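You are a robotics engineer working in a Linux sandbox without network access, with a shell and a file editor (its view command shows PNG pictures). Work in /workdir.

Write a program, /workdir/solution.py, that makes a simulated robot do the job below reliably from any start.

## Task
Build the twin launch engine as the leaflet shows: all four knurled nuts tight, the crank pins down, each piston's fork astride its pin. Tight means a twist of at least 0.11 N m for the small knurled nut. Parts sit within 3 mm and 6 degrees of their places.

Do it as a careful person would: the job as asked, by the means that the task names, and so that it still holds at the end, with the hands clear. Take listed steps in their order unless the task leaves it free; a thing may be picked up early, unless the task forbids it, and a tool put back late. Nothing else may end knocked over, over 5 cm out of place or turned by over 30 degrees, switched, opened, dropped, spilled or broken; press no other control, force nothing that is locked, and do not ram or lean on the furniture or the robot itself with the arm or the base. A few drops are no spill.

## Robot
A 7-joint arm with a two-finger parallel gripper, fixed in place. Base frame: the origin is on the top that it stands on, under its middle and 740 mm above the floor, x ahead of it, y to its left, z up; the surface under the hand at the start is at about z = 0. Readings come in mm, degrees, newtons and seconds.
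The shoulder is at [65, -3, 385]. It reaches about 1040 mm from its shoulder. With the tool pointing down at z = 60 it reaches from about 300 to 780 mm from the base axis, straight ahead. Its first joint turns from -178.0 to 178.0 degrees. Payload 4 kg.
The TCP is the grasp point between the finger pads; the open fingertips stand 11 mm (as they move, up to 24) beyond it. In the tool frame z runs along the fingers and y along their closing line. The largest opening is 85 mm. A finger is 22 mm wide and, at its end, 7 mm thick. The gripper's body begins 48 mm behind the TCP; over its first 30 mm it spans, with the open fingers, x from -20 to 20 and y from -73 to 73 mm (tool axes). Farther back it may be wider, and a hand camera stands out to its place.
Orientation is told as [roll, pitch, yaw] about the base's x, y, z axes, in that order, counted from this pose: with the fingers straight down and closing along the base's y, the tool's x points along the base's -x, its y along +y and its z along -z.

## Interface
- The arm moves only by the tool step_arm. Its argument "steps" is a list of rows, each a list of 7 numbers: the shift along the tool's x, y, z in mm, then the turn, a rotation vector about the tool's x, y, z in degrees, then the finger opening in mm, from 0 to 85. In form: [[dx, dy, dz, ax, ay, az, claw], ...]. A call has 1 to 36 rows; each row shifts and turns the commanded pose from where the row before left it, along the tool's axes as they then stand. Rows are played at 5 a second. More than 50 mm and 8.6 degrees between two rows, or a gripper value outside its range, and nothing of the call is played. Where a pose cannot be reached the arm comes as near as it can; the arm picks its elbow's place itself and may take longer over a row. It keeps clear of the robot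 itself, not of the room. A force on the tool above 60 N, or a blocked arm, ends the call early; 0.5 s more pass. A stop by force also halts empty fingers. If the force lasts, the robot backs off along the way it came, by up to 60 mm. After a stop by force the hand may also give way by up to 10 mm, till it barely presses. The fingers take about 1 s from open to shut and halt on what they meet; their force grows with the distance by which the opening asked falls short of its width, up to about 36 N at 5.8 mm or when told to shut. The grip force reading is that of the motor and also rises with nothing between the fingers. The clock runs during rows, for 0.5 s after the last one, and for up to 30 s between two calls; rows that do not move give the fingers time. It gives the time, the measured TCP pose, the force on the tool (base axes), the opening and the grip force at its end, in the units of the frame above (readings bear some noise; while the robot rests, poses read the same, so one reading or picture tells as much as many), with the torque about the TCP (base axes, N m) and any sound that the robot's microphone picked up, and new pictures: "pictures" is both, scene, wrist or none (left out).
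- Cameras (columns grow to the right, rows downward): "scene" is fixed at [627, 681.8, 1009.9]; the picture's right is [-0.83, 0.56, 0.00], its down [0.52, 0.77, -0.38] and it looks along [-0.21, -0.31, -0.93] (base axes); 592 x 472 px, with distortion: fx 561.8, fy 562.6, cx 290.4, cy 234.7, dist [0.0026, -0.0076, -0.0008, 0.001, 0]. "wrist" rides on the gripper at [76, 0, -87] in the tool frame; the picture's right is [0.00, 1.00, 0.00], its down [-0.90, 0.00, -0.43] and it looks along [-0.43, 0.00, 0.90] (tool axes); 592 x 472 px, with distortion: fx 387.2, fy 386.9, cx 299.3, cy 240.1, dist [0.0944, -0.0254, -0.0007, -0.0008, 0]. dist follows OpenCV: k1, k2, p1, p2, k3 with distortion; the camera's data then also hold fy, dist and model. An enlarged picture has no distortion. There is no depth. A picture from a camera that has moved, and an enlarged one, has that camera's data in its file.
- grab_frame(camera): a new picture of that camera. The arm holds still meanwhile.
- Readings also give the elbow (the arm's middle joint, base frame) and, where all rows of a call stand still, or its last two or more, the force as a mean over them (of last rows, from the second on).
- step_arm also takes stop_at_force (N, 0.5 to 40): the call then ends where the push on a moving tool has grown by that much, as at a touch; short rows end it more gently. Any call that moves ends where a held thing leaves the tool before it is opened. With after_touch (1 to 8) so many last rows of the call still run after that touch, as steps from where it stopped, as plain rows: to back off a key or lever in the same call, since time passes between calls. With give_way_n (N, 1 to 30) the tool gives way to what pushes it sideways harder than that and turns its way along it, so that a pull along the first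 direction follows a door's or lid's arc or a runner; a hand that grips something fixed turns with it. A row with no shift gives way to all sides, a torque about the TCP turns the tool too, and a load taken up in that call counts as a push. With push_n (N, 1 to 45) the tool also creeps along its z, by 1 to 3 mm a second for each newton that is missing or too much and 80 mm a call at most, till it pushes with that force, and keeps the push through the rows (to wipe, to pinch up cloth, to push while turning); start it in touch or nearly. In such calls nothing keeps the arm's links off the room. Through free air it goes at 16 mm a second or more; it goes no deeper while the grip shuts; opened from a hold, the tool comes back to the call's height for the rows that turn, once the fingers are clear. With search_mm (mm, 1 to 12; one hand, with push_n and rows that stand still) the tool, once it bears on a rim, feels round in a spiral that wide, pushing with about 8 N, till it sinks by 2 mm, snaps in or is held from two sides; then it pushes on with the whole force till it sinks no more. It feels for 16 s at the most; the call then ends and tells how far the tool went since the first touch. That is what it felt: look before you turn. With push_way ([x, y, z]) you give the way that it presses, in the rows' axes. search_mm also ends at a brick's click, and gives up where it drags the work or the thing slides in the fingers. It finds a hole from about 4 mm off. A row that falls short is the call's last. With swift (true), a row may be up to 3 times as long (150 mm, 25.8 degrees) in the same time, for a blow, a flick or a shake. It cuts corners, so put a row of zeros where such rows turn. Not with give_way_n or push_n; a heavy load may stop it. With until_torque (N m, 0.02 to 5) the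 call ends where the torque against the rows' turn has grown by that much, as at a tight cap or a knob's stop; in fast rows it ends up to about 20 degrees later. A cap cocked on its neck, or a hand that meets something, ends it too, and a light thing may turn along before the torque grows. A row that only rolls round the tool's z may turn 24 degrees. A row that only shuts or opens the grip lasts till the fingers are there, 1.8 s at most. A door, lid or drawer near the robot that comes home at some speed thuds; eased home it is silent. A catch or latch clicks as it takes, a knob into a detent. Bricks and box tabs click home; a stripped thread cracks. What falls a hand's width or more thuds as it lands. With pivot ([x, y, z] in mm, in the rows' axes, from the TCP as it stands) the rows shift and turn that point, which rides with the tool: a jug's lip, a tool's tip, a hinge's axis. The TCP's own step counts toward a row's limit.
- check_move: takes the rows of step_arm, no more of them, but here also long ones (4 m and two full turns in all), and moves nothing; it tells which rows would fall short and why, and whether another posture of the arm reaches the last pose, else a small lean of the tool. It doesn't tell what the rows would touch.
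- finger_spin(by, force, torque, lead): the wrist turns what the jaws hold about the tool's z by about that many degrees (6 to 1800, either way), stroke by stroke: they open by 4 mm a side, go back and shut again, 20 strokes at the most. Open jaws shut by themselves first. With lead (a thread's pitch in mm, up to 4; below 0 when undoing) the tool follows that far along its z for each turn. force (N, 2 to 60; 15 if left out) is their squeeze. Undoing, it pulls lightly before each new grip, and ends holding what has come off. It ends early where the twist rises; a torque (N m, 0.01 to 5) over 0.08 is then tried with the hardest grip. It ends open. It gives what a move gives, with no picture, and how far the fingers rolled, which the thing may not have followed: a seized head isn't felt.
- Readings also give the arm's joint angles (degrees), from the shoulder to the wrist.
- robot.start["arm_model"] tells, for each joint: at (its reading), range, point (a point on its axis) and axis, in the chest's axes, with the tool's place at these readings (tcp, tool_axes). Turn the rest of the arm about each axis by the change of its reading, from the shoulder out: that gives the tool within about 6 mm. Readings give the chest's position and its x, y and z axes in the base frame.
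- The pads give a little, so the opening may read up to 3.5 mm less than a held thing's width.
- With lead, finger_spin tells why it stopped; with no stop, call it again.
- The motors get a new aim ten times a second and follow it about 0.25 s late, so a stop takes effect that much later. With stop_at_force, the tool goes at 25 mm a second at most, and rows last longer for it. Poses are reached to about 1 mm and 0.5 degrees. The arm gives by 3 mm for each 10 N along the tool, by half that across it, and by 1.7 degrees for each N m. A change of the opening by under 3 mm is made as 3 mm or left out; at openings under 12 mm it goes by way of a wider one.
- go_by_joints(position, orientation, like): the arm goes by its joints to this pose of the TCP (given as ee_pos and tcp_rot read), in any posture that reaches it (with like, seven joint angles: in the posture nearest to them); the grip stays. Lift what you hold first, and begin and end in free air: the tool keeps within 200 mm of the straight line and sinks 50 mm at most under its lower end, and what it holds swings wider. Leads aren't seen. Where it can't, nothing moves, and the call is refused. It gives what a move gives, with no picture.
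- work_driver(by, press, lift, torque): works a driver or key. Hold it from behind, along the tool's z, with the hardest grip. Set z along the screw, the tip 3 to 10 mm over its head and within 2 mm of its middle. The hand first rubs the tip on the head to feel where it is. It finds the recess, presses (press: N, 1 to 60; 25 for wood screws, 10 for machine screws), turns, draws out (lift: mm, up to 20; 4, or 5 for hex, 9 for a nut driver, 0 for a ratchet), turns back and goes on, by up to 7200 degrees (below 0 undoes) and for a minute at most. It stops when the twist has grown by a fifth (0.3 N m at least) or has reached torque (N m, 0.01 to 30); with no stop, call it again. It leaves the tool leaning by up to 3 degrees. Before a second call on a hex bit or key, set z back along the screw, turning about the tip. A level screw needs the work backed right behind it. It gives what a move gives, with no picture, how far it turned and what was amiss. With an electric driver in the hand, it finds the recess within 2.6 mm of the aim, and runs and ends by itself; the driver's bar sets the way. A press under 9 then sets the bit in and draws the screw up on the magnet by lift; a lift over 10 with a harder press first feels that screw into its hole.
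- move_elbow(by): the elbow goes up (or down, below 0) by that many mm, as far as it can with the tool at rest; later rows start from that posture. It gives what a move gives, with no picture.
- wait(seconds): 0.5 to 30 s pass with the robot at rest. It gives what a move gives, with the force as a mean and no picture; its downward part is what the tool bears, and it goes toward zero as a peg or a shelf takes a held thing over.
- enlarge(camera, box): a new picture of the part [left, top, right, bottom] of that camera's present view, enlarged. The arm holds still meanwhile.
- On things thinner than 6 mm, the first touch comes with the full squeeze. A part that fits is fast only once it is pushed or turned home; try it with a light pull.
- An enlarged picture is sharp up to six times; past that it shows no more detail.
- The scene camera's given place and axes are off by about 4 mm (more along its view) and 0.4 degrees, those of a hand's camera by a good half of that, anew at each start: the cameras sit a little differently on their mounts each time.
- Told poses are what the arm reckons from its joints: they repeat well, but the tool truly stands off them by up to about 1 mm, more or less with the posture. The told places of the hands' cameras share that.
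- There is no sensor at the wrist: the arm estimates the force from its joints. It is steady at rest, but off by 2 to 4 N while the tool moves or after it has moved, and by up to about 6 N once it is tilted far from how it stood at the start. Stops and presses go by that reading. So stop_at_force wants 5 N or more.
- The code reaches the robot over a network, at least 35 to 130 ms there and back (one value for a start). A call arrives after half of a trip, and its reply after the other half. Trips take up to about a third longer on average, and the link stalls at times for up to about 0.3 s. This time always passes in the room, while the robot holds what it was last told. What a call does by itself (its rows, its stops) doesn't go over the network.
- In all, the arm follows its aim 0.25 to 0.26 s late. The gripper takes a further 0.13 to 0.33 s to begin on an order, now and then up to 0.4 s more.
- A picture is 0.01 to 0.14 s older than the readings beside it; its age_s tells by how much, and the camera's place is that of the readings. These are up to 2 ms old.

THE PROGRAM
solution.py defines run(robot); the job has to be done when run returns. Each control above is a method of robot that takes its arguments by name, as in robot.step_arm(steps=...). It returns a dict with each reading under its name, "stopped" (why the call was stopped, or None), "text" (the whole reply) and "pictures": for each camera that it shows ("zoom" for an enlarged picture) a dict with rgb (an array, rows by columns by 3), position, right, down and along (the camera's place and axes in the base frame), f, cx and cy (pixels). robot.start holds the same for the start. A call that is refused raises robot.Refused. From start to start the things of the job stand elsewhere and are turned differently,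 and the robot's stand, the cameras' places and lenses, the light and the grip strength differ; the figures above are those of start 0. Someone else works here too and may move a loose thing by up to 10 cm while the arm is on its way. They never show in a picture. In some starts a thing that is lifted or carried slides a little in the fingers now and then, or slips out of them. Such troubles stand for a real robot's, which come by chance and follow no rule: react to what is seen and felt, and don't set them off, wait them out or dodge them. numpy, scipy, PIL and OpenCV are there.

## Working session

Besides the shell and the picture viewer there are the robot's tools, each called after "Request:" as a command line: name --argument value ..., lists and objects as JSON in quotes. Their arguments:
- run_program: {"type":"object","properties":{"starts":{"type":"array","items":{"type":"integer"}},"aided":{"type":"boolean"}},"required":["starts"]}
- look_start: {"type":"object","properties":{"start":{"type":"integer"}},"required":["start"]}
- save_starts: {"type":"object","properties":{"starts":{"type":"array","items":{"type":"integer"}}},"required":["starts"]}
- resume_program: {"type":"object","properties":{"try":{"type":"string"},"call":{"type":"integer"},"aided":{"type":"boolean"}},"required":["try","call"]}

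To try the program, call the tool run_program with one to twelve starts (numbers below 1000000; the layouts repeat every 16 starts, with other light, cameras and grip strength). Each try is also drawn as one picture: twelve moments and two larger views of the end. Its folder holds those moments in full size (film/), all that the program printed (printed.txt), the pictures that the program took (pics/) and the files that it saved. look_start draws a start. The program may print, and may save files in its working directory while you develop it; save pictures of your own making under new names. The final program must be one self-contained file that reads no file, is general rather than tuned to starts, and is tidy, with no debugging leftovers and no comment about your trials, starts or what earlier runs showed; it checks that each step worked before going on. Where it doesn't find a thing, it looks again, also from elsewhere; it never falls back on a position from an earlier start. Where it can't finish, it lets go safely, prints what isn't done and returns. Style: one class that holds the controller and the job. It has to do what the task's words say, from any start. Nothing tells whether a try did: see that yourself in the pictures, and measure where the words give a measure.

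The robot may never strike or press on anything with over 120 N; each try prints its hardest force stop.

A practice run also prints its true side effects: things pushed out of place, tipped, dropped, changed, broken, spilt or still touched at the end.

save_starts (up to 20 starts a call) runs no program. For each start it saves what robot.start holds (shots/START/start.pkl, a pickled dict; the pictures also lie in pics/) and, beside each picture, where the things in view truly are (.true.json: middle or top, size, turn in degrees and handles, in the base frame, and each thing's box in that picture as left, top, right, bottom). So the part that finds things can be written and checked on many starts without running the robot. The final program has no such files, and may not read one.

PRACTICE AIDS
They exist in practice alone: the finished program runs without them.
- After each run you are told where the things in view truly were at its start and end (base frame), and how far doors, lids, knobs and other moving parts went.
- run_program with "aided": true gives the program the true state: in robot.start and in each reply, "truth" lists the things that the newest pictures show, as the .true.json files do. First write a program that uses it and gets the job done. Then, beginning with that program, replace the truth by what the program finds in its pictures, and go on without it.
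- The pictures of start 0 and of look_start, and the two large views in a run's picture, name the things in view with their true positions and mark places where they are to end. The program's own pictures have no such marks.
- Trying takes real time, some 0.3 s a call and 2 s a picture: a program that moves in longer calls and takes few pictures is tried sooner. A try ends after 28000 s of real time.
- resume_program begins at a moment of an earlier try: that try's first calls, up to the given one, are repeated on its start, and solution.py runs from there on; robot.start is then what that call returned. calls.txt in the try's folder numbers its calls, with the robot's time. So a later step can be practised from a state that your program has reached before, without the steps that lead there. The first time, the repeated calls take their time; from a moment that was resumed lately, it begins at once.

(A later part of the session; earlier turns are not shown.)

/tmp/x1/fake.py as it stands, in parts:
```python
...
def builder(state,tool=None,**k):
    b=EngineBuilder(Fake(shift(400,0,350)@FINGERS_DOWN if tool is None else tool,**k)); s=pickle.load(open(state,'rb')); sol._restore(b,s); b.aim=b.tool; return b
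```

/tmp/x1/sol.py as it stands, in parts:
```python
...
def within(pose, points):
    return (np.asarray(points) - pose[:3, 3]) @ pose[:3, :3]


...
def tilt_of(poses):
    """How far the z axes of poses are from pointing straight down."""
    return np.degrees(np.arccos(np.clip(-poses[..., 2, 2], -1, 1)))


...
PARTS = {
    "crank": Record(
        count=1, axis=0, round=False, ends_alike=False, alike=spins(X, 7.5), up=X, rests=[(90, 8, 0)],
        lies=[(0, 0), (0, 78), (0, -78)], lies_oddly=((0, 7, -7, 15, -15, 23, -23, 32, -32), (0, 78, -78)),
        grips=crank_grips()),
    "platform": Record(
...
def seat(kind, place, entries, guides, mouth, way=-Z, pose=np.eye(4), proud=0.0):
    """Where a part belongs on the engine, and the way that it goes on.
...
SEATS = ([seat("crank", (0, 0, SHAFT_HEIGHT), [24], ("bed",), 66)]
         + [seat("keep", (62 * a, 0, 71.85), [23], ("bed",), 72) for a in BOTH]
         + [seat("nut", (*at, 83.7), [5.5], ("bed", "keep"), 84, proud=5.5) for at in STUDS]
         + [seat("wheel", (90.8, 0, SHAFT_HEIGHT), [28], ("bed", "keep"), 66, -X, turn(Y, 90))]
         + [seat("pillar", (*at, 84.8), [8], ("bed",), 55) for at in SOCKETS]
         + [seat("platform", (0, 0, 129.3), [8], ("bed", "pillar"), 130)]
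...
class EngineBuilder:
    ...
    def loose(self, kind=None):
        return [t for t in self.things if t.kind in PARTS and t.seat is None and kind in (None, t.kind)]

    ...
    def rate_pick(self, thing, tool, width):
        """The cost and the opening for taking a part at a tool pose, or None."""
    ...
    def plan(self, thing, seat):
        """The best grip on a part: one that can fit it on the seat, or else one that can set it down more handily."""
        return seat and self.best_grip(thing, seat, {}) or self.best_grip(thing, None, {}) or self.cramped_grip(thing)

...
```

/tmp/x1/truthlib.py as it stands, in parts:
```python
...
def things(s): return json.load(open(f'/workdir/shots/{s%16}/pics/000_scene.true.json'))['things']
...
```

```bash
cd /workdir; sed -n '318,556p' solution.py
```

```text
FINGERS_DOWN = turn(Y, 180)
CAMERA = frame([75.7, 0, -87], turn(Y, -25.45)[:3, :3] @ turn(Z, 90)[:3, :3])
FULL_OPENING = 85.0


def fingertip(opening):
    """How far the fingertips stand beyond the TCP; the linkage pushes them out as it shuts."""
    return np.sqrt(57.5 ** 2 - (opening / 2 - 5.7) ** 2) - 33.0


def link(half_width, half_thickness, start, end):
    """A bar of the finger linkage between two (y, z) pivots."""
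    way = np.subtract(end, start)
    pose = shift(0, *start) @ turn(X, np.degrees(np.arctan2(way[1], way[0])))
    return box("dark", half_width, (-half_thickness, length(way) + half_thickness), half_thickness, pose)


@lru_cache(None)
def hand_shape(opening):
    """The gripper at an opening. Its probes are points with the room that each one needs."""
    half, tip = opening / 2, fingertip(opening)
    swing = np.radians(-6.7 + 46 * (1 - opening / FULL_OPENING))
    knuckle = np.array([30.6 + 31.7 * np.cos(swing), -83.5 + 31.7 * np.sin(swing)])
    pads, links = [], []
    for side in BOTH:
        mirror = np.array([side, 1])
        heel, toe = mirror * (half + 25.5, tip - 51), mirror * (half + 7.5, tip - 44.5)
        pads += [box("dark", 11, (side * half, side * (half + 7.5)), (tip - 37.5, tip)),
                 box("dark", 8, (side * (half + 7.5), side * (half + 13)), (tip - 40, tip - 9))]
        links += [link(13.5, 6, toe, heel), link(19.5, 6, mirror * (13.2, -77.5), toe),
                  link(13.5, 6, mirror * knuckle, heel)]
    body = [box("dark", 19, 42, (-80, -64)), box("dark", 30, 42, (-100, -80)), rod("dark", 46, -250, -100),
            box("dark", (62, 100), 16, (-122, -84)), box("dark", (-68, -30), 20, (-128, -80)),
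            box("paper", (40, 85), 46, (-170, -138))]
    shape = make_shape(pads + links, 2.0)
    groups = [(make_shape(solids, step).points, room)
              for solids, step, room in ((pads, 1.6, 0.0), (links, 3.5, 2.5), (body, 5.0, 5.0))]
    shape.probes = np.vstack([points for points, _ in groups])
    shape.room = np.concatenate([np.full(len(points), room) for points, room in groups])
    return shape


def arm_links(joints):
    """The poses of elbow, wrist and tool at the given joint angles. Elbow and wrist bend about y."""
    q = joints
    elbow = shift(*SHOULDER) @ turn(Z, q[0]) @ turn(Y, q[1]) @ shift(0, 0, UPPER_ARM) @ turn(Z, -q[2])
    wrist = elbow @ turn(Y, q[3]) @ shift(0, 0, FOREARM) @ turn(Z, -q[4])
    return elbow, wrist, wrist @ turn(Y, q[5]) @ turn(Z, 180 - q[6]) @ shift(0, 0, HAND)


def reach_left(tools):
    """How much farther the arm could stretch at tool poses."""
    return UPPER_ARM + FOREARM - 4 - length(tools[..., :3, 3] - HAND * tools[..., :3, 2] - SHOULDER)


def postures(tool):
    """Joint angles that reach a tool pose, each with how awkward it is: best with the elbow high and off the mast."""
    reach = carry(tool, -HAND * Z) - SHOULDER
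    span = length(reach)
    if span < 268 or reach_left(tool) < 0:
        return []
    bend = 180 - np.degrees(np.arccos((UPPER_ARM ** 2 + FOREARM ** 2 - span ** 2) / (2 * UPPER_ARM * FOREARM)))
    lift = np.degrees(np.arccos((UPPER_ARM ** 2 + span ** 2 - FOREARM ** 2) / (2 * UPPER_ARM * span)))
    highest = carry(turn(unit(np.cross(reach, Z)), lift), reach / span)
    found = []
    for swivel in (0, -20, 20, -40, 40):
        upper = carry(turn(reach / span, swivel), highest)
        q = [np.degrees(np.arctan2(upper[1], upper[0])), angle_between(upper, Z)]
        if upper[:2] @ reach[:2] < 0:
            q = [np.degrees(np.arctan2(-upper[1], -upper[0])), -q[1]]
        axes = turn(Z, q[0]) @ turn(Y, q[1])
        fore = within(axes, reach - UPPER_ARM * upper)
        q += [-np.degrees(np.arctan2(fore[1], fore[0])), bend]
        rest = (axes @ turn(Z, -q[2]) @ turn(Y, bend)).T @ tool
        for side in BOTH:
            wrist = np.degrees([-np.arctan2(side * rest[1, 2], side * rest[0, 2]),
                                side * np.arccos(np.clip(rest[2, 2], -1, 1)),
                                np.arctan2(side * rest[2, 1], side * rest[2, 0])])
            if (np.abs([q[0], q[2], *wrist]) < (165, 120, 160, 112, 160)).all():
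                awkward = (abs(swivel) / 40 + (wrist[0] / 110) ** 2 + max(0, 30 - abs(wrist[1])) / 12
                           + max(0, 35 - bend) / 20 + max(0, bend - 118) / 14
                           + max(0, abs(wrist[2]) - 120) / 60 + max(0, q[0] - 76) / 8)
                found.append((awkward, np.array([*q, *wrist])))
    return sorted(found, key=lambda entry: entry[0])


# ---------------------------------------------------------------- grips and seats

def grips(width, point, across, pitches, depths, offsets=(0, -4, 4, -7, 7), cost=0.0, above=Z, single=False):
    """Tool poses in a part's frame: from above and closing along `across`, then pitched about that.

    The fingertips reach a depth beyond the point, and the pads stand off its middle by an offset.
    A single grip does not repeat with the turns that leave the part alike.
    """
    plain = frame(point, np.array([np.cross(above, across), across, -above]).T)
    return [Record(pose=plain @ turn(Y, pitch) @ shift(offset, 0, depth - fingertip(width)), width=width, single=single,
                   contact=np.array([-offset, 0, fingertip(width) - depth]), cost=cost + abs(offset) / 8 + 0.4 * number)
            for pitch in pitches for number, depth in enumerate(depths) for offset in offsets]


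def crank_grips():
    """By the sleeve; else across a pair of webs, or along both pairs on the side of the pins."""
    found = []
    for side in BOTH:
        found += grips(19.8, (0, 0, 0), side * Y, (0, -12, 12), (6, 3.5), (0,))
        found += grips(69.8, (0, 0, -12), side * X, range(-90, 91, 6), (5,), (-5.5, 5.5), 1.5, single=True)
        for x, roll in itertools.product((-24, 24), (0, 80, -80)):
            _, across, above = turn(X, roll)[:3, :3].T
            width = 26.7 if roll else 19.6
            found += grips(width, (x, 0, -3.6 * bool(roll)), side * across, (0,), (5,), (0,), 1.5, above, True)
    return found


def piston_grips():
    """By the top of the tail rod; else, only to move it when it lies, anywhere along it."""
    found = []
    for angle in range(0, 180, 15):
        across = carry(turn(Z, angle), Y)
        found += grips(8, (0, 0, 143), across, HALF_TURN, (6, 3), (0, -6, 6), min(angle, 180 - angle) / 90)
        for width, height in ((8, 120), (19.9, 96), (7, 72), (7, 50)):
            found += grips(width, (0, 0, height), across, (-90, 90), (3,), (0,), 2)
    return found


def spins(axis, step, flips=False):
    return np.array([turn(axis, angle) @ flip for angle in np.arange(0, 360, step)
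                     for flip in (np.eye(4), turn(X, 180))[:1 + flips]])


HALF_TURN, FULL_TURN = range(-90, 91, 15), range(-180, 180, 15)
ANY_REST = [(lean, 45, 0) for lean in (0, 90, 180)]

# For each kind of part:
#   axis, round, ends_alike: its main axis, and its symmetry about and along that axis
#   lies, lies_oddly: the pitch of that axis and the roll about it, plainly or against something
#   alike: the turns that leave it as it is, as far as gripping and fitting go
#   rests: the leans of its up axis at which it may be set down, with their tolerance and cost
PARTS = {
    "crank": Record(
        count=1, axis=0, round=False, ends_alike=False, alike=spins(X, 7.5), up=X, rests=[(90, 8, 0)],
        lies=[(0, 0), (0, 78), (0, -78)], lies_oddly=((0, 7, -7, 15, -15, 23, -23, 32, -32), (0, 78, -78)),
        grips=crank_grips()),
    "platform": Record(
        count=1, axis=0, round=False, ends_alike=True, alike=spins(Z, 180, True), up=Z, rests=[(0, 12, 0)],
        lies=[(0, 0)], lies_oddly=((0, 10, 20, 30), (0, 15, -15, 30, -30, 90)),
        grips=[grip for x in (0, -20, 20)
               for grip in grips(56, (x, 0, 0), Y, range(-45, 46, 15), (7, 3), (0, -6, 6), abs(x) / 15)]),
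    "piston": Record(
        count=2, axis=2, round=False, ends_alike=False, alike=spins(Z, 180), up=Z, rests=[(90, 10, 0)],
        lies=[(3, 90)], lies_oddly=((4, -7, 15, -15, 25, -25, 35, -35), (90, 0)),
        grips=piston_grips()),
    "wheel": Record(
        count=1, axis=2, round=True, ends_alike=True, alike=spins(Z, 7.5, True), up=Z, rests=[(90, 4, 0), (0, 10, 6)],
        lies=[(0, 0), (90, 0)], lies_oddly=(range(0, 91, 15), (0,)),
        grips=grips(71.8, (0, 0, 0), Y, HALF_TURN, (8, 5))),
    "pillar": Record(
        count=4, axis=2, round=True, ends_alike=True, alike=spins(Z, 15, True), up=Z, rests=[(90, 10, 0)],
        lies=[(0, 0)], lies_oddly=((0, 10, 20, 30, 42, 55, 90), (0,)),
        grips=grips(12, (0, 0, 30), Y, HALF_TURN, (8, 4, 1.5), (0, -6, 6))
        + [grip for z in (0, 8, 16) for grip in grips(12, (0, 0, z), Y, (-90, 90), (4, 1.5), (0,), 3)]),
    "cylinder": Record(
        count=2, axis=2, round=True, ends_alike=False, alike=spins(Z, 15), up=Z, rests=[(0, 8, 0), (90, 10, 6)],
        lies=[(90, 0), (0, 0)], lies_oddly=(HALF_TURN, (0,)),
        grips=grips(37, (0, 0, 42), Y, FULL_TURN, (9,), (0,)) + grips(37, (0, 0, 19), Y, FULL_TURN, (8,), (0,), 1)),
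    "keep": Record(
        count=2, axis=1, round=False, ends_alike=True, alike=spins(Z, 180), up=Z, rests=[(0, 32, 0), (90, 20, 6)],
        lies=[(0, 0), (0, 90), (0, -90)], lies_oddly=((0, 12, 24), (0, 22, -22, 90, -90, 180)),
        grips=grips(57.7, (0, 0, 0), Y, FULL_TURN, (3.5, 1.5)) + [
            grip for y in (-20, 20, 0) for grip in grips(15.7, (0, y, 0), X, HALF_TURN, (3.5, 1.5), cost=0.5)]),
    "head": Record(
        count=2, axis=2, round=True, ends_alike=False, alike=spins(Z, 15), up=Z, rests=[(0, 25, 0), (90, 45, 6)],
        lies=[(90, 0)], lies_oddly=(HALF_TURN, (0,)),
        grips=grips(18, (0, 0, 16.5), Y, HALF_TURN, (4, 2)) + grips(38, (0, 0, 8.5), Y, FULL_TURN, (5, 2), cost=1)),
    "nut": Record(
        count=4, axis=2, round=True, ends_alike=False, alike=spins(Z, 15), up=Z, rests=[(0, 25, 0), (90, 20, 6)],
        lies=[(90, 0)], lies_oddly=((-90, 0, 45, 68), (0,)),
        grips=grips(16.9, (0, 0, 1), Y, FULL_TURN, (2.6, 4.5))
        + grips(16.9, (0, 0, 1), Y, (-165, 165), (0.5, -0.5), (0, -2, 2), 0.5)),
}


def seat(kind, place, entries, guides, mouth, way=-Z, pose=np.eye(4), proud=0.0):
    """Where a part belongs on the engine, and the way that it goes on.

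    Pushed on, it stays proud of its place by so much; entries tell how far before that it meets its
    guides, and mouth at what height these are best seen. It may drop the last bit by its own weight.
    """
    return Record(kind=kind, pose=shift(*place) @ pose, entries=entries, guides=guides, mouth=mouth, way=way,
                  proud=proud, drop=-way[2] * min(entries[-1] / 4, 5))


PITCH = 0.8
SEATS = ([seat("crank", (0, 0, SHAFT_HEIGHT), [24], ("bed",), 66)]
         + [seat("keep", (62 * a, 0, 71.85), [23], ("bed",), 72) for a in BOTH]
         + [seat("nut", (*at, 83.7), [5.5], ("bed", "keep"), 84, proud=5.5) for at in STUDS]
         + [seat("wheel", (90.8, 0, SHAFT_HEIGHT), [28], ("bed", "keep"), 66, -X, turn(Y, 90))]
         + [seat("pillar", (*at, 84.8), [8], ("bed",), 55) for at in SOCKETS]
         + [seat("platform", (0, 0, 129.3), [8], ("bed", "pillar"), 130)]
         + [seat("cylinder", (24 * a, 0, 127.3), [7], ("platform",), 135) for a in BOTH]
         + [seat("piston", (24 * a, 0, 48), [131, 43], ("platform", "cylinder"), 175) for a in BOTH]
         + [seat("head", (24 * a, 0, 172.3), [25], ("platform", "cylinder"), 175) for a in BOTH])


def lean_of(kind, pose):
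    """The angle between a part's up axis and the vertical."""
    lean = angle_between(pose[:3, :3] @ PARTS[kind].up, Z)
    return min(lean, 180 - lean) if kind == "platform" or PARTS[kind].ends_alike and PARTS[kind].round else lean


def nearest_alike(kind, pose, model):
    """The same part in the same place, with its frame turned as near to the model's as symmetry allows."""
    if kind != "crank":
        pose = max((pose @ alike for alike in PARTS[kind].alike), key=lambda p: (p * model)[:3, :3].sum())
    if PARTS[kind].round:
        x, y, _ = model[:3, 0] @ pose[:3, :3]
        pose = pose @ turn(Z, np.degrees(np.arctan2(y, x)))
    return pose


def misfit(kind, pose, model):
    """How far a part is from a pose, in mm and in degrees."""
    pose, middle = nearest_alike(kind, pose, model), SHAPES[kind].middle * (kind != "crank")
    return length(carry(pose, middle) - carry(model, middle)), length(turn_vector(pose[:3, :3] @ model[:3, :3].T))


def squared(kind, pose):
    """The pose set exactly upright or flat if it is nearly so, else None."""
    up = pose[2, :3]
    plain = np.eye(3)[np.abs(up).argmax()] * np.sign(up)
    if PARTS[kind].round and abs(up[2]) < 0.5:
        plain = unit(up * (1, 1, 0))
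    angle = angle_between(up, plain)
    if angle > 7 or kind == "crank":
        return None
    middle = SHAPES[kind].middle
    return pose @ shift(*middle) @ turn(unit(np.cross(plain, up)), angle) @ shift(*-middle)


# ---------------------------------------------------------------- pictures
```

```bash
cd /workdir; sed -n '1484,1735p;1912,2050p' solution.py
```

```text
        self.former.append(self.new_thing(thing.kind, thing.pose))

    # ------------------------------------------------------------ planning grips

    def standoff(self, thing, tool):
        """How far the tool backs off along itself till its fingertips are clear of a part."""
        return fingertip(20) + 12 - within(tool, carry(thing.pose, thing.shape.edges))[:, 2].min()

    def rate_pick(self, thing, tool, width):
        """The cost and the opening for taking a part at a tool pose, or None."""
        closed = hand_shape(round(width))
        least = self.hand_room(tool, width, thing)
        if least < 0.6 or distance(thing.shape, within(thing.pose, carry(tool, closed.probes))).min() < -0.9:
            return None
        reached = self.posture(tool)
        back = self.standoff(thing, tool)
        if not reached or not self.posture(tool @ shift(0, 0, -back)) or not postures(shift(0, 0, 25) @ tool):
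            return None
        options = []
        for spare in (12, 7, 4):
            opening = min(width + spare, FULL_OPENING)
            room = least
            for step in np.linspace(0, back, 2 + int(back / 12)):
                if room > 0.5:
                    room = min(room, self.hand_room(tool @ shift(0, 0, -step), opening))
            if room > 0.5:
                options.append((reached[0] + 2.5 / room, opening))
                if room > min(least, spare / 2) - 1:
                    break
        return min(options, default=None)

    def fitting(self, thing, seat, grasp, width, short=0.0):
        """The cost and the part's pose on the engine for the handiest way to fit what is so held, or None.

        The hand needs room till the part is at most so far short of its seat.
        """
        options = []
        back = -self.way_to(seat) * (seat.entries[0] + 12)
        poses = shift(0, 0, seat.proud) @ seat.pose @ PARTS[seat.kind].alike
        tools = self.bed.pose @ poses @ inverse(grasp)
        tilts, slants = tilt_of(tools), tilt_of(tools @ CAMERA)
        for number in np.flatnonzero((tilts < tilts.min() + 5) & (slants < 58)):
            tool = shift(0, 0, short) @ tools[number]
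            reached = self.posture(tool)
            if reached and self.posture(shift(*back) @ tool):
                room = self.hand_room(tool, width + 6, thing)
                for clear, spare in ((tool, 0), (shift(*back / 2) @ tool, 0), (shift(*back) @ tool, 0),
                                     (tool @ shift(0, 0, -20), 6)):
                    if room > 0.5:
                        room = min(room, self.hand_room(clear, width + spare, thing))
                if room > 0.5:
                    awkward = tilts[number] / 25 + (max(0, slants[number] - 30) / 25) ** 2 + abs(reached[1][6]) / 200
                    options.append((reached[0] + awkward + 1.5 / room, poses[number]))
        return min(options, key=lambda option: option[0], default=None)

    @staticmethod
    def restings(kind, grasp, width, rests=None):
        """Ways to set down what is so held: costs, and tool poses over the origin of a level top."""
        hand, options = hand_shape(round(min(width + 6, FULL_OPENING))), []
        for tool in [FINGERS_DOWN @ turn(Y, tilt) for tilt in range(-65, 66, 5)]:
            points = carry(tool @ grasp, SHAPES[kind].edges)
            tool = shift(*-points.mean(0)[:2], -points[:, 2].min()) @ tool
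            drop = max(0, 1.2 - (carry(tool, hand.probes)[:, 2] - hand.room).min())
            lean = lean_of(kind, tool @ grasp)
            options += [(cost + 1.5 * abs(lean - wanted) / spare + drop / 2 + tilt_of(tool) / 60,
                         shift(0, 0, drop) @ tool)
                        for wanted, spare, cost in rests or PARTS[kind].rests
                        if abs(lean - wanted) <= spare and drop < (9 if rests else 4)]
        return sorted(options, key=lambda option: option[0])

    def eased(self, thing, grip, tool, trials):
        """The room and the pose that random trials find near a cramped grip, which may end a little askew."""
        contact, tip, random = carry(tool, grip.contact), fingertip(grip.width), np.random.default_rng(0)
        axis, best = thing.pose[:3, 2], Record(room=-np.inf, tool=tool, width=grip.width, askew=0)
        for size in np.r_[0, np.geomspace(1, 0.15, trials)]:
            twist, (dx, dz) = random.normal(0, 9 * size, 3), random.normal(0, 2 * size, 2)
            trial = shift(*contact) @ turn(twist, 1) @ shift(*-contact) @ best.tool @ shift(dx, 0, dz)
            x, _, z = within(trial, contact)
            askew = (abs(90 - angle_between(trial[:3, 1], axis)) if PARTS[thing.kind].round
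                     else angle_between(trial[:3, 1], tool[:3, 1]))
            if abs(x) < 9 and abs(z - grip.contact[2]) < 3 and z < tip - 1.5 and askew * grip.width < 170:
                room = min(reach_left(trial) / 5, self.hand_room(trial, grip.width, thing),
                           self.hand_room(trial, grip.width + 5)) - askew / 25
                if room > best.room:
                    best = Record(room=room, tool=trial, width=grip.width, askew=askew)
        return best

    @staticmethod
    def choices(thing):
        """The grips on a part that are within reach and not too slanted, the plainest first."""
        part = PARTS[thing.kind]
        tools = thing.pose @ part.alike[:, None] @ np.array([grip.pose for grip in part.grips])
        priors = tilt_of(tools) / 30 + 3 * np.abs(tools[..., 2, 1]) + [grip.cost for grip in part.grips]
        usable = (tilt_of(tools) < 68) & (reach_left(tools) > 0)
        usable[1:, [grip.single for grip in part.grips]] = False
        found = [Record(prior=priors[alike, number], number=number, grip=part.grips[number], tool=tools[alike, number])
                 for alike, number in np.argwhere(usable)]
        return sorted(found, key=lambda choice: choice.prior)

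    def best_grip(self, thing, seat, sequels):
        """The handiest of the grips that can put a part on a seat or, with no seat given, set it down.

        How each grip goes on from there is kept in sequels.
        """
        found = []
        for choice in self.choices(thing):
            grip, number = choice.grip, choice.number
            if choice.prior > min([plan.cost - 1 for plan in found] + [20]):
                break
            if number not in sequels:
                grasp = inverse(grip.pose)
                sequels[number] = (self.fitting(thing, seat, grasp, grip.width) if seat else
                                   next(iter(self.restings(thing.kind, grasp, grip.width)), None))
            least = sequels[number] and choice.prior + sequels[number][0]
            if sequels[number] and sum(plan.least < least + 0.5 for plan in found) < 40:
                rated = self.rate_pick(thing, choice.tool, grip.width)
                if rated:
                    found.append(Record(least=least, cost=least + rated[0], tool=choice.tool, width=grip.width,
                                        opening=rated[1], direct=seat is not None))
        return min(found, key=lambda plan: plan.cost, default=None)

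    def cramped_grip(self, thing):
        """Any grip that gets a part out of a tight spot."""
        choices = self.choices(thing)
        roomiest = sorted(choices[::1 + len(choices) // 400], key=lambda c: -self.eased(thing, c.grip, c.tool, 0).room)
        for plan in sorted((self.eased(thing, c.grip, c.tool, 500) for c in roomiest[:6]), key=lambda plan: -plan.room):
            rated = self.rate_pick(thing, plan.tool, plan.width)
            if rated:
                plan.cost, plan.opening, plan.direct = *rated, False
                return plan
        return None

    def plan(self, thing, seat):
        """The best grip on a part: one that can fit it on the seat, or else one that can set it down more handily."""
        return seat and self.best_grip(thing, seat, {}) or self.best_grip(thing, None, {}) or self.cramped_grip(thing)

    # ------------------------------------------------------------ taking and letting go

    def reach(self, goal):
        """Travels to a pose; one that it cannot get to is left out of the next plans."""
        if not self.travel(goal):
            self.barred.append(goal)
            raise InterruptedError("the arm found no free way")

    def grip(self, thing, tool, width, opening):
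        """Shuts the fingers on a part, at a tool pose that a last look corrects."""
        grip = inverse(thing.pose) @ tool
        back = shift(0, 0, -self.standoff(thing, tool))
        self.set_claw(opening)
        self.reach(tool @ back)
        view = self.snap_thing(thing, 6)
        seen = judge([view], thing.shape, thing.pose, self.others(thing), self.wood, leeway((3, 3, 0.01), 0.01), COARSE)
        if seen.worth < 0.17 or length(seen.pose[:3, 3] - thing.pose[:3, 3]) > 3:
            self.lose(thing, "is no longer where it was")
        goal = seen.pose @ grip @ inverse(view.tool) @ self.tool
        if self.move(goal, 5, stop_at_force=12):
            self.set_claw(0)
            self.width = width
            if self.grip_holds():
                self.held, self.grasp = thing, inverse(grip)
                return
            self.set_claw(opening)
        self.move(goal @ back)
        raise InterruptedError(f"the fingers did not get hold of the {thing.kind}")

    def lift(self):
        """Lifts the held part clear of the holder or the place that it stood in."""
        thing = self.held
        stowed = self.room(carry(shift(0, 0, 12) @ thing.pose, thing.shape.points)).min() < 2
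        if not self.move(shift(0, 0, 22 + 10 * stowed) @ self.aim, 3, stop_at_force=25):
            raise InterruptedError(f"the {thing.kind} is caught on something")
        self.look_in_hand()

    def look_in_hand(self):
        """Measures how the held part sits in the fingers, where it may have slid. Tells whether it could."""
        thing = self.held
        view = self.snap_thing(thing, 8)
        pads, tip = leeway((3, 0.3, 3), (0.6, 8, 0.6), view.tool[:3, :3]), shift(0, 0, fingertip(self.width) - 4)
        if thing.kind in ("piston", "pillar"):
            pads = pads + end_on(view, thing)
        slides = sorted(grid([0, -5, 5], [0, 5, 10], [0, -8, 8, -20, 20]), key=lambda slide: length(slide / (5, 5, 8)))
        best = None
        for x, z, angle in slides:
            start = view.tool @ tip @ shift(x, 0, z) @ turn(Y, angle) @ inverse(tip) @ self.grasp
            found = judge([view], thing.shape, start, self.others(thing), self.wood, pads, COARSE)
            best = found if best is None or found.worth > 1.1 * best.worth else best
            if best.worth > 0.42:
                break
        grasp = inverse(view.tool) @ best.pose
        if best.worth > 0.2:
            self.grasp = grasp
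        thing.pose = view.tool @ self.grasp
        return best.worth > 0.2

    def let_go(self):
        """Opens the fingers and backs away from the part."""
        thing, self.held = self.held, None
        thing.pose = self.tool @ self.grasp
        spare = next((s for s in (14, 10) if self.hand_room(self.tool, self.width + s, thing) > 1), 6)
        self.set_claw(self.width + spare)
        self.move(self.aim @ shift(0, 0, -self.standoff(thing, self.aim)), 8)

    def parking(self, seat):
        """A tool pose for setting the held part down on the board, handy for its seat if one is given, or None."""
        thing, radius = self.held, self.held.shape.radius
        places = carry(self.kit, grid(np.arange(-340, 341, 15), np.arange(-160, 91, 15), [BOARD_TOP]))
        edge = -solid_distance(box("", 370, (-190, 120), 500), within(self.kit, places))
        free = np.min([edge] + [distance(t.shape, within(t.pose, places + height * Z))
                                for t in self.others(thing) if t.kind != "board" for height in (5, 40)], 0)
        costs = (60 / np.maximum(free - 0.8 * radius, 1) + np.abs(length(places[:, :2] - SHOULDER[:2]) - 480) / 150
                 + length(places - self.tool[:3, 3]) / 600)
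        if self.last_seen is not None:
            costs += 20 * (length((places - self.last_seen)[:, :2]) < 130)
        hold = thing.kind, self.grasp, self.width
        restings = (self.restings(*hold) or self.restings(*hold, ANY_REST))[:3]
        options = [(costs[place] + cost, shift(*places[place]) @ turn(Z, yaw) @ resting)
                   for place in np.argsort(costs)[:60:3] for cost, resting in restings for yaw in range(0, 360, 30)]
        rated, sequels, wanted = [], {}, seat is not None and seat.kind == thing.kind
        enough = 70 if wanted and thing.kind in ("piston", "pillar") else 12
        for cost, tool in sorted(options, key=lambda option: option[0]):
            reached = self.posture(tool)
            if (reached and self.room(carry(tool @ self.grasp, thing.shape.points) + 4 * Z).min() > 3
                    and min(self.hand_room(tool @ shift(0, 0, -back), self.width + 8) for back in (0, 20, 40)) > 0.5):
                lying = self.new_thing(thing.kind, tool @ self.grasp)
                sequel = wanted and self.best_grip(lying, seat, sequels)
                enough = 12 if sequel else enough
                across, _, upright = np.abs(lying.pose[:3, 2] @ self.kit[:3, :3])
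                near_edge = within(self.kit, tool[:3, 3])[1] < -40
                rolls_off = across * (PARTS[thing.kind].round and upright < 0.7 and near_edge)
                rated.append((cost + reached[0] + 3 * rolls_off + (sequel.cost if sequel else 12), tool))
            if len(rated) > enough:
                break
        return min(rated, key=lambda option: option[0], default=(0, None))[1]

    def set_down(self, seat=None):
        """Puts the held part on a free piece of the board."""
        tool, before, edges = self.parking(seat), self.grasp, self.held.shape.edges
        if tool is None:
            raise InterruptedError(f"there is no room to set the {self.held.kind} down")
        self.reach(shift(0, 0, 25) @ tool)
        self.look_in_hand()
        sunk = carry(tool @ before, edges)[:, 2].min() - carry(tool @ self.grasp, edges)[:, 2].min()
        if self.move(shift(0, 0, sunk + 4) @ tool, 6, stop_at_force=8):
            self.move(shift(0, 0, sunk) @ tool, 1, stop_at_force=6)
        if self.tool[2, 3] > tool[2, 3] + sunk + 9:
            self.last_seen = tool[:3, 3]
            raise InterruptedError(f"something is in the way of the {self.held.kind}")
        self.let_go()

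    # ------------------------------------------------------------ fitting

    def way_to(self, seat):

    # ------------------------------------------------------------ the job

    def pick_out(self, seat):
        """A loose part for a seat, looked for if need be, and measured."""
        if not self.loose(seat.kind) or self.last_seen is not None:
            self.look_for_missing()
        if not self.loose(seat.kind):
            raise InterruptedError(f"no {seat.kind} was found")
        thing = min(self.loose(seat.kind), key=lambda t: (t.failures, length(t.pose[:3, 3] - self.kit[:3, 3])))
        self.set_claw(FULL_OPENING)
        self.inspect(thing)
        return thing

    def in_the_way(self, thing):
        """The nearest loose part, if one is near enough to keep the hand from a part; else None."""
        points = carry(thing.pose, thing.shape.points)
        gaps = [(distance(t.shape, within(t.pose, points)).min(), t) for t in self.loose() if t is not thing]
        gap, nearest = min(gaps, key=lambda pair: pair[0], default=(np.inf, None))
        return nearest if gap < 40 else None

    def fetch(self, thing, seat):
        """Picks up a part for a seat, or else a part that is in its way. Tells whether the grip is meant to fit it."""
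        plan = self.plan(thing, seat)
        thing.failures += 1
        other = plan is None and thing.failures > 1 and self.in_the_way(thing)
        if other:
            self.inspect(other)
            plan = self.plan(other, None)
            thing = other if plan else thing
        if plan is None:
            self.barred = []
            if thing.failures > 2:
                self.doubt(thing, "cannot be gripped where it lies")
            raise InterruptedError(f"the {thing.kind} cannot be gripped where it lies")
        self.grip(thing, plan.tool, plan.width, plan.opening)
        thing.failures = 0
        self.lift()
        return plan.direct

    def sits(self, thing, place, views, plainly=True):
        """Whether the pictures show a part at its place. One that shows only in part is held to less."""
        there, near = (judge(views, thing.shape, start, self.others(thing), self.wood, leeway(2, 3), reaches)
                       for start, reaches in ((place, FINE), (thing.pose, COARSE)))
        best = there if there.worth > 0.88 * near.worth else near
        off, askew = misfit(thing.kind, best.pose, place)
        if plainly:
            return off < 3.5 and best.worth > 0.2 and (askew < 6 or thing.kind == "crank")
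        return off < 3.5 and best.worth > 0.14

    def fit_part(self, seat):
        """Puts a part on a seat, or at least sets it down so that it can be gripped more handily."""
        thing, place = self.held or self.pick_out(seat), shift(0, 0, seat.proud) @ seat.pose
        if not self.held:
            off, askew = misfit(seat.kind, thing.pose, self.bed.pose @ seat.pose)
            if off < 2 + seat.proud and askew < 5:
                thing.seat = seat
                return None
            if not self.fetch(thing, seat):
                return self.set_down(seat)
        if thing.kind != seat.kind:
            return self.set_down()
        thing.failures += 1
        hold = thing, seat, self.grasp, self.width
        chosen = thing.failures < 4 and (self.fitting(*hold) or self.fitting(*hold, seat.drop))
        if not chosen:
            thing.failures = 0
            return self.set_down(seat)
        self.insert(seat, chosen[1])
        self.let_go()
        thing.failures = 0
        view = self.snap_thing(thing, 7)
        if not self.sits(thing, self.sight_engine(seat) @ place, [view]):
            self.set_claw(FULL_OPENING)
            if not self.sits(thing, self.bed.pose @ place, self.close_views(thing)):
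                raise InterruptedError(f"the {seat.kind} does not sit right")
        thing.seat, thing.pose, self.barred = seat, self.bed.pose @ place, []

    def step(self, seat):
        """Works at a step of the leaflet. Tells whether it is done."""
        if self.engine_lost:
            self.find_engine()
        if not self.on_seat(seat):
            self.fit_part(seat)
        thing = self.on_seat(seat)
        if thing and seat.kind == "nut":
            self.tighten(thing, seat)
        if thing and seat.kind in ("crank", "wheel"):
            self.true_crank()
        return thing is not None

    def on_seat(self, seat):
        return next((thing for thing in self.things if thing.seat is seat), None)

    def attempt(self, action, *arguments):
        """Tries an action once. Tells whether it ran through and did not say that it is unfinished."""
        try:
            return action(*arguments) is not False
        except (InterruptedError, ValueError, self.robot.Refused) as trouble:
            print(f"Setback: {trouble}.")
            return False

    def persist(self, times, action, *arguments):
        return any(self.attempt(action, *arguments) for _ in range(times))

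    def misplaced(self):
        """The fitted parts that a last look from three sides does not show on their seats."""
        views, points = [], np.vstack([carry(t.pose, t.shape.points) for t in self.things if t.seat])
        self.set_claw(FULL_OPENING)
        for _ in range(3):
            if self.look_at(points, 330, views):
                self.call("wait", seconds=0.5)
                views.append(self.snap(points))
        bed = self.bed
        engine = fit(views, bed.shape, bed.pose, self.others(bed), leeway((2, 2, 0.005), 0.3), COARSE).pose
        return [t.kind for t in self.things if t.seat and not self.sits(t, engine @ t.seat.pose, views, False)]

    def stand_back(self):
        """Lets go of what is still held, on the board if it can, and takes the hand clear."""
        if self.held and not self.persist(3, lambda: self.set_down() if self.held else None):
            self.move(shift(0, 0, -self.aim[2, 3]) @ self.aim, 5, stop_at_force=6)
            self.let_go()
        self.rise(400)

    def build(self):
        """Does the whole job, and prints what is not done."""
        undone = list(SEATS)
        if self.persist(3, self.find_kit) and self.persist(3, self.survey):
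            while undone and self.persist(12, self.step, undone[0]):
                undone.pop(0)
        if undone:
            print("Not done:", ", ".join(seat.kind for seat in undone))
        else:
            self.attempt(lambda: print("Out of place at the last look:", ", ".join(self.misplaced()) or "nothing"))
        self.persist(2, self.stand_back)


def run(robot):
    EngineBuilder(robot).build()
```

```bash
cd /tmp/x1; export OMP_NUM_THREADS=1 OPENBLAS_NUM_THREADS=1; cat t_drop.py | head -60; cat > q.py <<'E'
from t_cross import *
for name in ('5_8_14','11_5_0'):
    b=builder(f'/tmp/cross_{name}.pkl'); seat=SEATS[b.done]
    if not b.loose(seat.kind): b.things.append(b.former[-1])
    for t in b.loose(seat.kind):
        print(name,t.kind,within(b.kit,t.pose[:3,3]).round(),'plan',b.plan(t,seat) is not None)
        keep=list(b.things)
        b.things=[x for x in keep if x is t or x not in b.loose()]
        p=b.plan(t,seat); print(' bare',p and (p.cost,tilt_of(p.tool),p.direct))
        if p:
            for o in keep:
                if o.kind in PARTS and not o.seat and o is not t:
                    b.things=[x for x in keep if x is t or x is o or x.seat or x.kind not in PARTS]
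                    if not b.rate_pick(t,p.tool,p.width): print('  blocked by',o.kind,within(b.kit,o.pose[:3,3]).round())
        b.things=keep
E
timeout 500 python q.py 2>&1 | cut -c1-200
```

```text
import sys,time,glob
from fake import *
import sol
from scipy.spatial import ConvexHull
sol.log=lambda *a:None
src=open('t_rest.py').read(); exec(src[src.index('def stable'):src.index("run='../runs")])
STABLE={k:stable(k) for k in PARTS}
def settle(b,t):
    kind=t.kind; dn=-t.pose[2,:3]; cands=[]
    for m in STABLE[kind]:
        if PARTS[kind].round:
            for s in ((1,-1) if PARTS[kind].ends_alike else (1,)): cands.append(np.r_[unit(dn[:2]+1e-9)*m[0],m[2]*s])
        elif kind=='crank': cands.append(m)
        else: cands+=[m*(a,c,s) for a in BOTH for c in BOTH for s in ((1,-1) if kind=='platform' else (1,))]
    m=min(cands,key=lambda m:angle_between(m,dn)); mid=t.shape.middle
    t.pose=t.pose@shift(*mid)@turn(unit(np.cross(m,dn)),angle_between(m,dn))@shift(*-mid)
    t.pose[2,3]+=12-carry(t.pose,t.shape.edges)[:,2].min()
def chain(b,t,seat,rng):
    b.snap_thing=lambda thing,m=0: Record(pose=b.tool@CAMERA)
    b.grip_holds=lambda: True
    def claw(o): b.claw=b.robot.o=b.opening=float(min(o,85))
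    b.set_claw=claw; trail=[]
    for attempt in range(6):
        try:
            if not b.held:
                claw(85)
                plan=b.plan(t,seat)
                if plan is None: trail.append('NOPLAN'); break
                claw(plan.opening); b.reach(plan.tool@shift(0,0,-b.standoff(t,plan.tool))); b.move(plan.tool)
                claw(plan.width); b.held,b.grasp,b.width=t,shift(*rng.normal(0,(.7,0,.7)))@inverse(plan.tool)@t.pose,plan.width
                b.move(shift(0,0,22)@b.aim); direct=plan.direct; trail.append('pick%.0f'%tilt_of(plan.tool))
            ch=direct and (b.fitting(t,seat,b.grasp,b.width) or b.fitting(t,seat,b.grasp,b.width,seat.drop))
            if not ch:
                tool=b.parking(seat)
                if tool is None: trail.append('NOPARK'); break
                b.reach(shift(0,0,25)@tool); b.move(tool); b.let_go(); settle(b,t); trail.append('park' if not direct else 'PARK'); continue
            way=b.way_to(seat); b.reach(shift(*-way*(seat.entries[0]+12))@b.bed.pose@ch[1]@inverse(b.grasp)); trail.append('fit%.0f'%tilt_of(b.tool))
            return ' '.join(trail)
        except InterruptedError as e:
            trail.append('WAY-held' if b.held else 'WAY')
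    return ' '.join(trail)+' FAILED'
if __name__=='__main__':
  seed=int(sys.argv[1]); seats=[int(x) for x in sys.argv[2].split(',')]
  for run in sys.argv[3:]:
    states={}
    for f in sorted(glob.glob(run+'/state_*.pkl')):
        s=pickle.load(open(f,'rb')); states.setdefault(s['done'],f)
    out=[]; t0=time.time()
    for i in seats:
        if i not in states: continue
        rng=np.random.default_rng([seed,i,int(run.split('start')[1])])
        b=builder(states[i]); seat=SEATS[i]; kind=seat.kind
        if not b.loose(kind): continue
        t=min(b.loose(kind), key=lambda t:length(t.pose[:3, 3] - b.kit[:3, 3])); home=within(b.kit,t.pose[:3,3])[:2]
        rests=[n for n in STABLE[kind] if not (kind in ('pillar','piston') and abs(n[2])>.5 or kind=='crank' and abs(n[0])>.5 or kind=='platform' and n[2]<.5)]
        for _ in range(200):
            at=home*rng.uniform(0,1.1)+rng.normal(0,50,2); n=rests[rng.integers(len(rests))]
            p=rest(kind,n,(*at,12 if abs(at[0])<370 and -190<at[1]<120 else 0),rng.uniform(0,360),b)
            if at[1]>-210 and b.room(carry(p,t.shape.points)+2*Z,t).min()>1: t.pose=p; break
        t1=time.time(); out.append(f'{i}{kind[:3]}{at.round().astype(int).tolist()}l{lean_of(kind,t.pose):.0f}: '+chain(b,t,seat,rng)); out[-1]+=' %.0fs'%(time.time()-t1)
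5_8_14 nut [-241. -138.   18.] plan False
Traceback (most recent call last):
  File "/tmp/x1/q.py", line 8, in <module>
    b.things=[x for x in keep if x is t or x not in b.loose()]
                                           ^^^^^^^^^^^^^^^^^^
ValueError: The truth value of an array with more than one element is ambiguous. Use a.any() or a.all()
```

```bash
cd /workdir; sed -n '1003,1212p' solution.py
```

```text
class EngineBuilder:
    """The controller and the job."""

    def __init__(self, robot):
        self.robot = robot
        self.take_in(robot.start)
        self.aim, self.claw = self.tool, FULL_OPENING       # what the arm and the fingers were last told
        self.mount = np.eye(4)                              # how the hand camera truly sits, against its told place
        self.kit = self.bed = self.wood = None              # the kit's pose, the engine bed, the board's colour
        self.held = self.grasp = self.width = None          # the held part, its pose in the tool, its width there
        self.things = [self.new_thing("stand", np.eye(4))]  # all that is known to be in the room
        self.last_seen = None                               # where to begin the next search
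        self.former, self.decoys = [], []                   # where parts have been, and where they only seemed to be
        self.barred = []                                    # tool poses that the arm found no way to
        self.engine_lost = False

    @staticmethod
    def new_thing(kind, pose, shape=None):
        return Record(kind=kind, shape=shape or SHAPES[kind], pose=pose, seat=None, failures=0)

    def others(self, thing):
        return [other for other in self.things if other is not thing and other is not self.held]

    def loose(self, kind=None):
        return [t for t in self.things if t.kind in PARTS and t.seat is None and kind in (None, t.kind)]

    def fitted(self, kind):
        return [t for t in self.things if t.kind == kind and (t.seat or kind == "bed")]

    # ------------------------------------------------------------ the arm

    def take_in(self, reply):
        self.reply = reply
        axes = Rotation.from_euler("xyz", reply["tcp_rot"], degrees=True).as_matrix()
        self.tool = frame(reply["ee_pos"], axes) @ FINGERS_DOWN
        self.joints = np.array(reply["joint angles"], float)
        self.opening = float(reply["opening"])

    def call(self, control, **arguments):
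        """Calls a control of the robot. Losing the held part interrupts whatever was going on."""
        self.take_in(getattr(self.robot, control)(**arguments))
        if self.reply["stopped"]:
            self.aim = self.tool
        if self.held:
            self.held.pose = self.tool @ self.grasp
            if "left the tool" in self.reply["text"] or not self.grip_holds():
                self.lose(self.held, "slipped out of the fingers")
        return self.reply

    def grip_holds(self):
        return -4.5 < self.opening - self.width < 3

    def rows_to(self, goal, stride):
        """Rows of step_arm for a straight move, and where they end: shifts go by tenths of a mm."""
        start = pose = self.aim
        way, swing = goal[:3, 3] - start[:3, 3], turn_vector(start[:3, :3].T @ goal[:3, :3])
        count = int(max(1, np.ceil(length(way) / stride), np.ceil(length(swing) / min(8, 1 + stride / 3))))
        rows = []
        for share in np.linspace(0, 1, count + 1)[1:]:
            step = np.round(within(pose, start[:3, 3] + share * way), 1)
            twist = np.round(turn_vector(pose[:3, :3].T @ (start @ turn(swing, share))[:3, :3]), 2)
            rows.append([*step.tolist(), *twist.tolist(), self.claw])
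            pose = pose @ shift(*step) @ turn(twist, 1)
        return rows, pose

    def move(self, goal, stride=20, **options):
        """Moves the tool straight to a pose. Tells whether it got there without a stop."""
        rows, end = self.rows_to(goal, stride)
        for first in range(0, len(rows), 36):
            reply = self.call("step_arm", steps=rows[first:first + 36], **options)
            if reply["stopped"] or "out of reach" in reply["text"]:
                self.aim = self.tool
                return False
        self.aim = end
        return True

    def set_claw(self, opening):
        self.claw = float(np.clip(opening, 0, FULL_OPENING))
        self.call("step_arm", steps=[[0, 0, 0, 0, 0, 0, self.claw]] * 3)

    def hand(self, tool):
        return self.new_thing("hand", tool, hand_shape(round(self.opening)))

    # ------------------------------------------------------------ room to move

    def room(self, points, skip=None, most=40.0):
        """Each point's distance from the mat, the walls and the known things."""
        result = np.minimum(points[:, 2], most)
        if self.kit is not None:
            result = np.minimum(result, (WALLS - within(self.kit, points)[:, :2]).min(1))
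        low, high = points.min(0) - most, points.max(0) + most
        for thing in self.others(skip):
            middle = carry(thing.pose, thing.shape.middle)
            if length(np.clip(middle, low, high) - middle) < thing.shape.radius:
                local = within(thing.pose, points)
                near = np.flatnonzero(solid_distance(thing.shape.bounds, local) < result)
                if len(near):
                    result[near] = np.minimum(result[near], distance(thing.shape, local[near]))
        return result

    def hand_room(self, tool, opening, skip=None):
        shape = hand_shape(round(min(opening, FULL_OPENING)))
        return (self.room(carry(tool, shape.probes), skip, 20.0) - shape.room).min()

    def arm_room(self, joints):
        """The room left around the arm, whose elbow and wrist stand out to both sides."""
        elbow, wrist, tool = arm_links(joints)
        rails = [np.linspace(carry(elbow, 45 * side * Y), wrist[:3, 3], 8) for side in BOTH]
        spine = np.vstack([carry(wrist, [-25 * Y, 25 * Y]), np.linspace(SHOULDER, elbow[:3, 3], 9)[4:], *rails,
                           carry(tool, [-270 * Z, -230 * Z])])
        rooms = self.room(spine, most=92.0)
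        return min(rooms[:2].min() - 62, rooms.min() - 50)

    def posture(self, tool):
        """The cost and the joint angles of the handiest posture for a pose, or None."""
        if any(length(tool[:3, 3] - pose[:3, 3]) < 30 and (tool * pose)[:3, :3].sum() > 2.95 for pose in self.barred):
            return None
        return next((found for found in postures(tool) if self.arm_room(found[1]) > 5), None)

    def load_points(self):
        """Points on the hand and on what it holds, in the tool's frame."""
        points = hand_shape(round(self.opening)).probes[::3]
        return np.vstack([points, carry(self.grasp, self.held.shape.points[::4])]) if self.held else points

    def line_is_clear(self, start, goal):
        """Whether a straight move keeps clear, or at least comes no nearer to things than its ends."""
        points, way = self.load_points(), goal[:3, 3] - start[:3, 3]
        rooms = [self.room(carry(start, points) + share * way, most=8.0).min()
                 for share in np.linspace(0, 1, 2 + int(length(way) / 15))]
        return min(rooms) > min(5, rooms[0] - 0.5, rooms[-1] - 0.5)

    def swing_is_clear(self, start, first, last):
        """Whether hand, load and arm keep well clear on a joint move from a tool pose."""
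        points, origin = self.load_points(), arm_links(first)[2][:3, 3]
        floor = 95 if length(arm_links(last)[2][:3, 3] - origin) > 90 else 30
        least = min(0, self.arm_room(first) - 2)
        for share in np.linspace(0, 1, 4 + int(np.abs(last - first).max() / 5)):
            joints = first + share * (last - first)
            placed = carry(arm_links(joints)[2], points) + (start[:3, 3] - origin) * (1 - share)
            if placed[:, 2].min() < floor or self.room(placed, most=16.0).min() < 15 or self.arm_room(joints) < least:
                return False
        return True

    def swing(self, goal, joints, halvings=4):
        """A joint move. One that the robot refuses as too wide is made in halves."""
        angles = Rotation.from_matrix((goal @ FINGERS_DOWN)[:3, :3]).as_euler("xyz", degrees=True)
        try:
            reply = self.call("go_by_joints", position=goal[:3, 3].tolist(), orientation=angles.tolist(),
                              like=joints.tolist())
        except self.robot.Refused:
            half = (self.joints + joints) / 2
            return (halvings > 0 and self.swing_is_clear(self.tool, self.joints, joints)
                    and self.swing(arm_links(half)[2], half, halvings - 1) and self.swing(goal, joints, halvings - 1))
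        if reply["stopped"]:
            raise InterruptedError("the arm met something on its way")
        self.aim = goal
        return True

    def raised(self, tool, joints, height):
        """A pose lifted to a height and shifted so that the arm neither folds nor meets things; and its joints."""
        inward, least = unit((SHOULDER - tool[:3, 3]) * (1, 1, 0)), min(0, self.arm_room(joints) - 2)
        for aside in (0, 70, -70) if tool[2, 3] < height - 5 else ():
            lifted = shift(*(aside * np.cross(Z, inward) + (height - tool[2, 3]) * Z)) @ tool
            paths = [np.linspace(tool, shift(*drawn * inward) @ lifted, 6)
                     for drawn in (0, 30, -30, 60, -60, 100, -100, 150)]
            for path in sorted(paths, key=lambda path: max(440, reach_left(path).max()) // 8):
                near = min((q for _, q in postures(path[-1])), key=lambda q: length(q - joints), default=None)
                if near is not None and self.arm_room(near) > least and self.line_is_clear(tool, path[-1]):
                    return path[-1], near
        return tool, joints

    def rise(self, height):
        self.move(self.raised(self.aim, self.joints, height)[0])

    def descend(self, goal):
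        """Goes down to a pose. At a touch it goes back up, and notes the place as one to look at."""
        start = self.aim
        if self.move(goal, stop_at_force=15):
            return True
        self.last_seen = goal[:3, 3]
        self.move(start)
        return False

    def travel(self, goal):
        """Takes the tool to a pose in free air: up as far as needed, across, and down.

        Where no single joint move gets across, it goes by way of a posture high over the table.
        """
        final = self.posture(goal)
        routes = [(None, height) for height in (0, 120, 150, 180, 210, 250, 290, 340)]
        routes += itertools.product((0.5, 0, 1, None), (150, 250, 340, 420))
        refusals = 0
        for detour, height in routes if final else ():
            stops = [self.raised(self.aim, self.joints, height), self.raised(goal, final[1], height)]
            (up, first), (over, last) = stops
            if detour is not None:
                x, y, _ = (1 - detour) * up[:3, 3] + detour * over[:3, 3] - SHOULDER
                high = np.array([np.degrees(np.arctan2(y, x)), 15, 0, 85, 0, 75, (first[6] + last[6]) / 2])
                stops.insert(1, (arm_links(high)[2], high))
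            if all(self.swing_is_clear(*start, end[1]) for start, end in zip(stops, stops[1:])):
                if up is not self.aim and not self.move(up):
                    return False
                if all(self.swing_is_clear(self.tool, self.joints, q) and self.swing(tool, q) for tool, q in stops[1:]):
                    return over is goal or self.descend(goal)
                refusals += 1
                if refusals > 3:
                    break
        return False

    # ------------------------------------------------------------ looking
```

```bash
cd /tmp/x1; export OMP_NUM_THREADS=1 OPENBLAS_NUM_THREADS=1; sed -i 's/x not in b.loose()/x.seat or x.kind not in PARTS/' q.py; timeout 550 python q.py 2>&1 | cut -c1-200
```

```text
5_8_14 nut [-241. -138.   18.] plan False
 bare (np.float64(4.088195849360683), np.float64(18.306908103541655), True)
  blocked by pillar [-203.  -93.   60.]
  blocked by pillar [-156.  -93.   60.]
11_5_0 cylinder [194. 137.  19.] plan False
 bare None
```

```bash
cd /workdir; export OMP_NUM_THREADS=1 OPENBLAS_NUM_THREADS=1; cp -r src bak/src_058; cat dev/build.sh; cat dev/final.py | head -40; ls /tmp/x1; grep -n -A8 "def in_the_way" src/70_job.py
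```

```text
#!/bin/bash
# usage: build.sh [dev override file [state pickle]]
cd /workdir; cat src/*.py dev/devtools.py > dev/sol.py; cp dev/sol.py solution.py
if [ -n "$2" ]; then echo "_STATE = '$(base64 -w0 $2)'" >> solution.py; else echo "_STATE = None" >> solution.py; fi
if [ -n "$1" ]; then cat "$1" >> solution.py; fi
import ast, glob, re, sys
text = "".join(open(f).read() for f in sorted(glob.glob('/workdir/src/*.py')))
lines = [l for l in text.split('\n') if not re.match(r'\s*log\(', l)]
text = '\n'.join(lines)
text = re.sub(r'\n{4,}', '\n\n\n', text)
text = re.sub(r'\n\n+(# -{20,})', r'\n\n\n\1', text)
tree = ast.parse(text)
assert 'log(' not in text.replace('np.log(', '')
out = sys.argv[1] if len(sys.argv) > 1 else '/workdir/solution.py'
open(out, 'w').write(text)
for n, l in enumerate(text.split('\n'), 1):
    if len(l) > 120: print('LONG', n, len(l), l.strip()[:70])
names = [n.id for n in ast.walk(tree) if isinstance(n, ast.Name) and isinstance(n.ctx, ast.Load)] + [n.attr for n in ast.walk(tree) if isinstance(n, ast.Attribute) and isinstance(n.ctx, ast.Load)]
for node in ast.walk(tree):
    if isinstance(node, ast.FunctionDef):
        if node.name not in names and node.name not in ('run', '__init__'): print('UNUSED def', node.name)
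        loads = {n.id for n in ast.walk(node) if isinstance(n, ast.Name) and isinstance(n.ctx, ast.Load)}
        stores = {n.id for n in ast.walk(node) if isinstance(n, ast.Name) and isinstance(n.ctx, ast.Store)} | {a.arg for a in node.args.args}
        for s in stores - loads - {'_', 'self'}: print('UNUSED var', node.name, s)
        if not ast.get_docstring(node) and node.end_lineno - node.lineno > 5: print('NODOC', node.name)
for node in tree.body:
    if isinstance(node, ast.Assign):
        for n in ast.walk(node.targets[0]):
            if isinstance(n, ast.Name) and n.id not in names: print('UNUSED const', n.id)
for node in ast.walk(tree):
    if isinstance(node, ast.Attribute) and isinstance(node.ctx, ast.Store) and node.attr not in names: print('UNUSED attr', node.attr)
print(len(text.split('\n')), 'lines')
base.py
calib1.py
calib2.py
devtools.py
dims.py
e1.py
e2.py
e3.py
ed.py
ex1.py
ex2.py
ex3.py
ex4.py
ex_blk.py
ex_eng.py
ex_post.py
ex_q.py
ex_ref.py
ex_ref2.py
ex_ref3.py
ex_wall.py
fake.py
final.py
geo.py
l1
l2
meas.py
mont.py
near.py
o1.txt
o2.txt
ortho.py
ov.py
pfit.py
q.py
r1.py
r2.py
r3.py
r4.py
r_stage.py
shapes.py
slips.py
sol.py
surv.py
t77.py
t77b.py
t77c.py
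t81.py
t95.py
t95b.py
t_all.py
t_cross.py
t_det.py
t_drop.py
t_flip.py
t_hand.py
t_leaf.py
t_lean.py
t_lean2.py
t_lean3.py
t_lf.py
t_np.py
t_nutflip.py
t_pis.py
t_pis2.py
t_plan.py
t_prof.py
t_ref.py
t_rest.py
t_sur.py
t_wall.py
t_wall2.py
t_way.py
t_wh.py
truthlib.py
452:    def in_the_way(self, thing):
453-        """The nearest loose part, if one is near enough to keep the hand from a part; else None."""
454-        points = carry(thing.pose, thing.shape.points)
455-        gaps = [(distance(t.shape, within(t.pose, points)).min(), t) for t in self.loose() if t is not thing]
456-        gap, nearest = min(gaps, key=lambda pair: pair[0], default=(np.inf, None))
457-        return nearest if gap < 40 else None
458-
459-    def fetch(self, thing, seat):
460-        """Picks up a part for a seat, or else a part that is in its way. Tells whether the grip is meant to fit it."""
```

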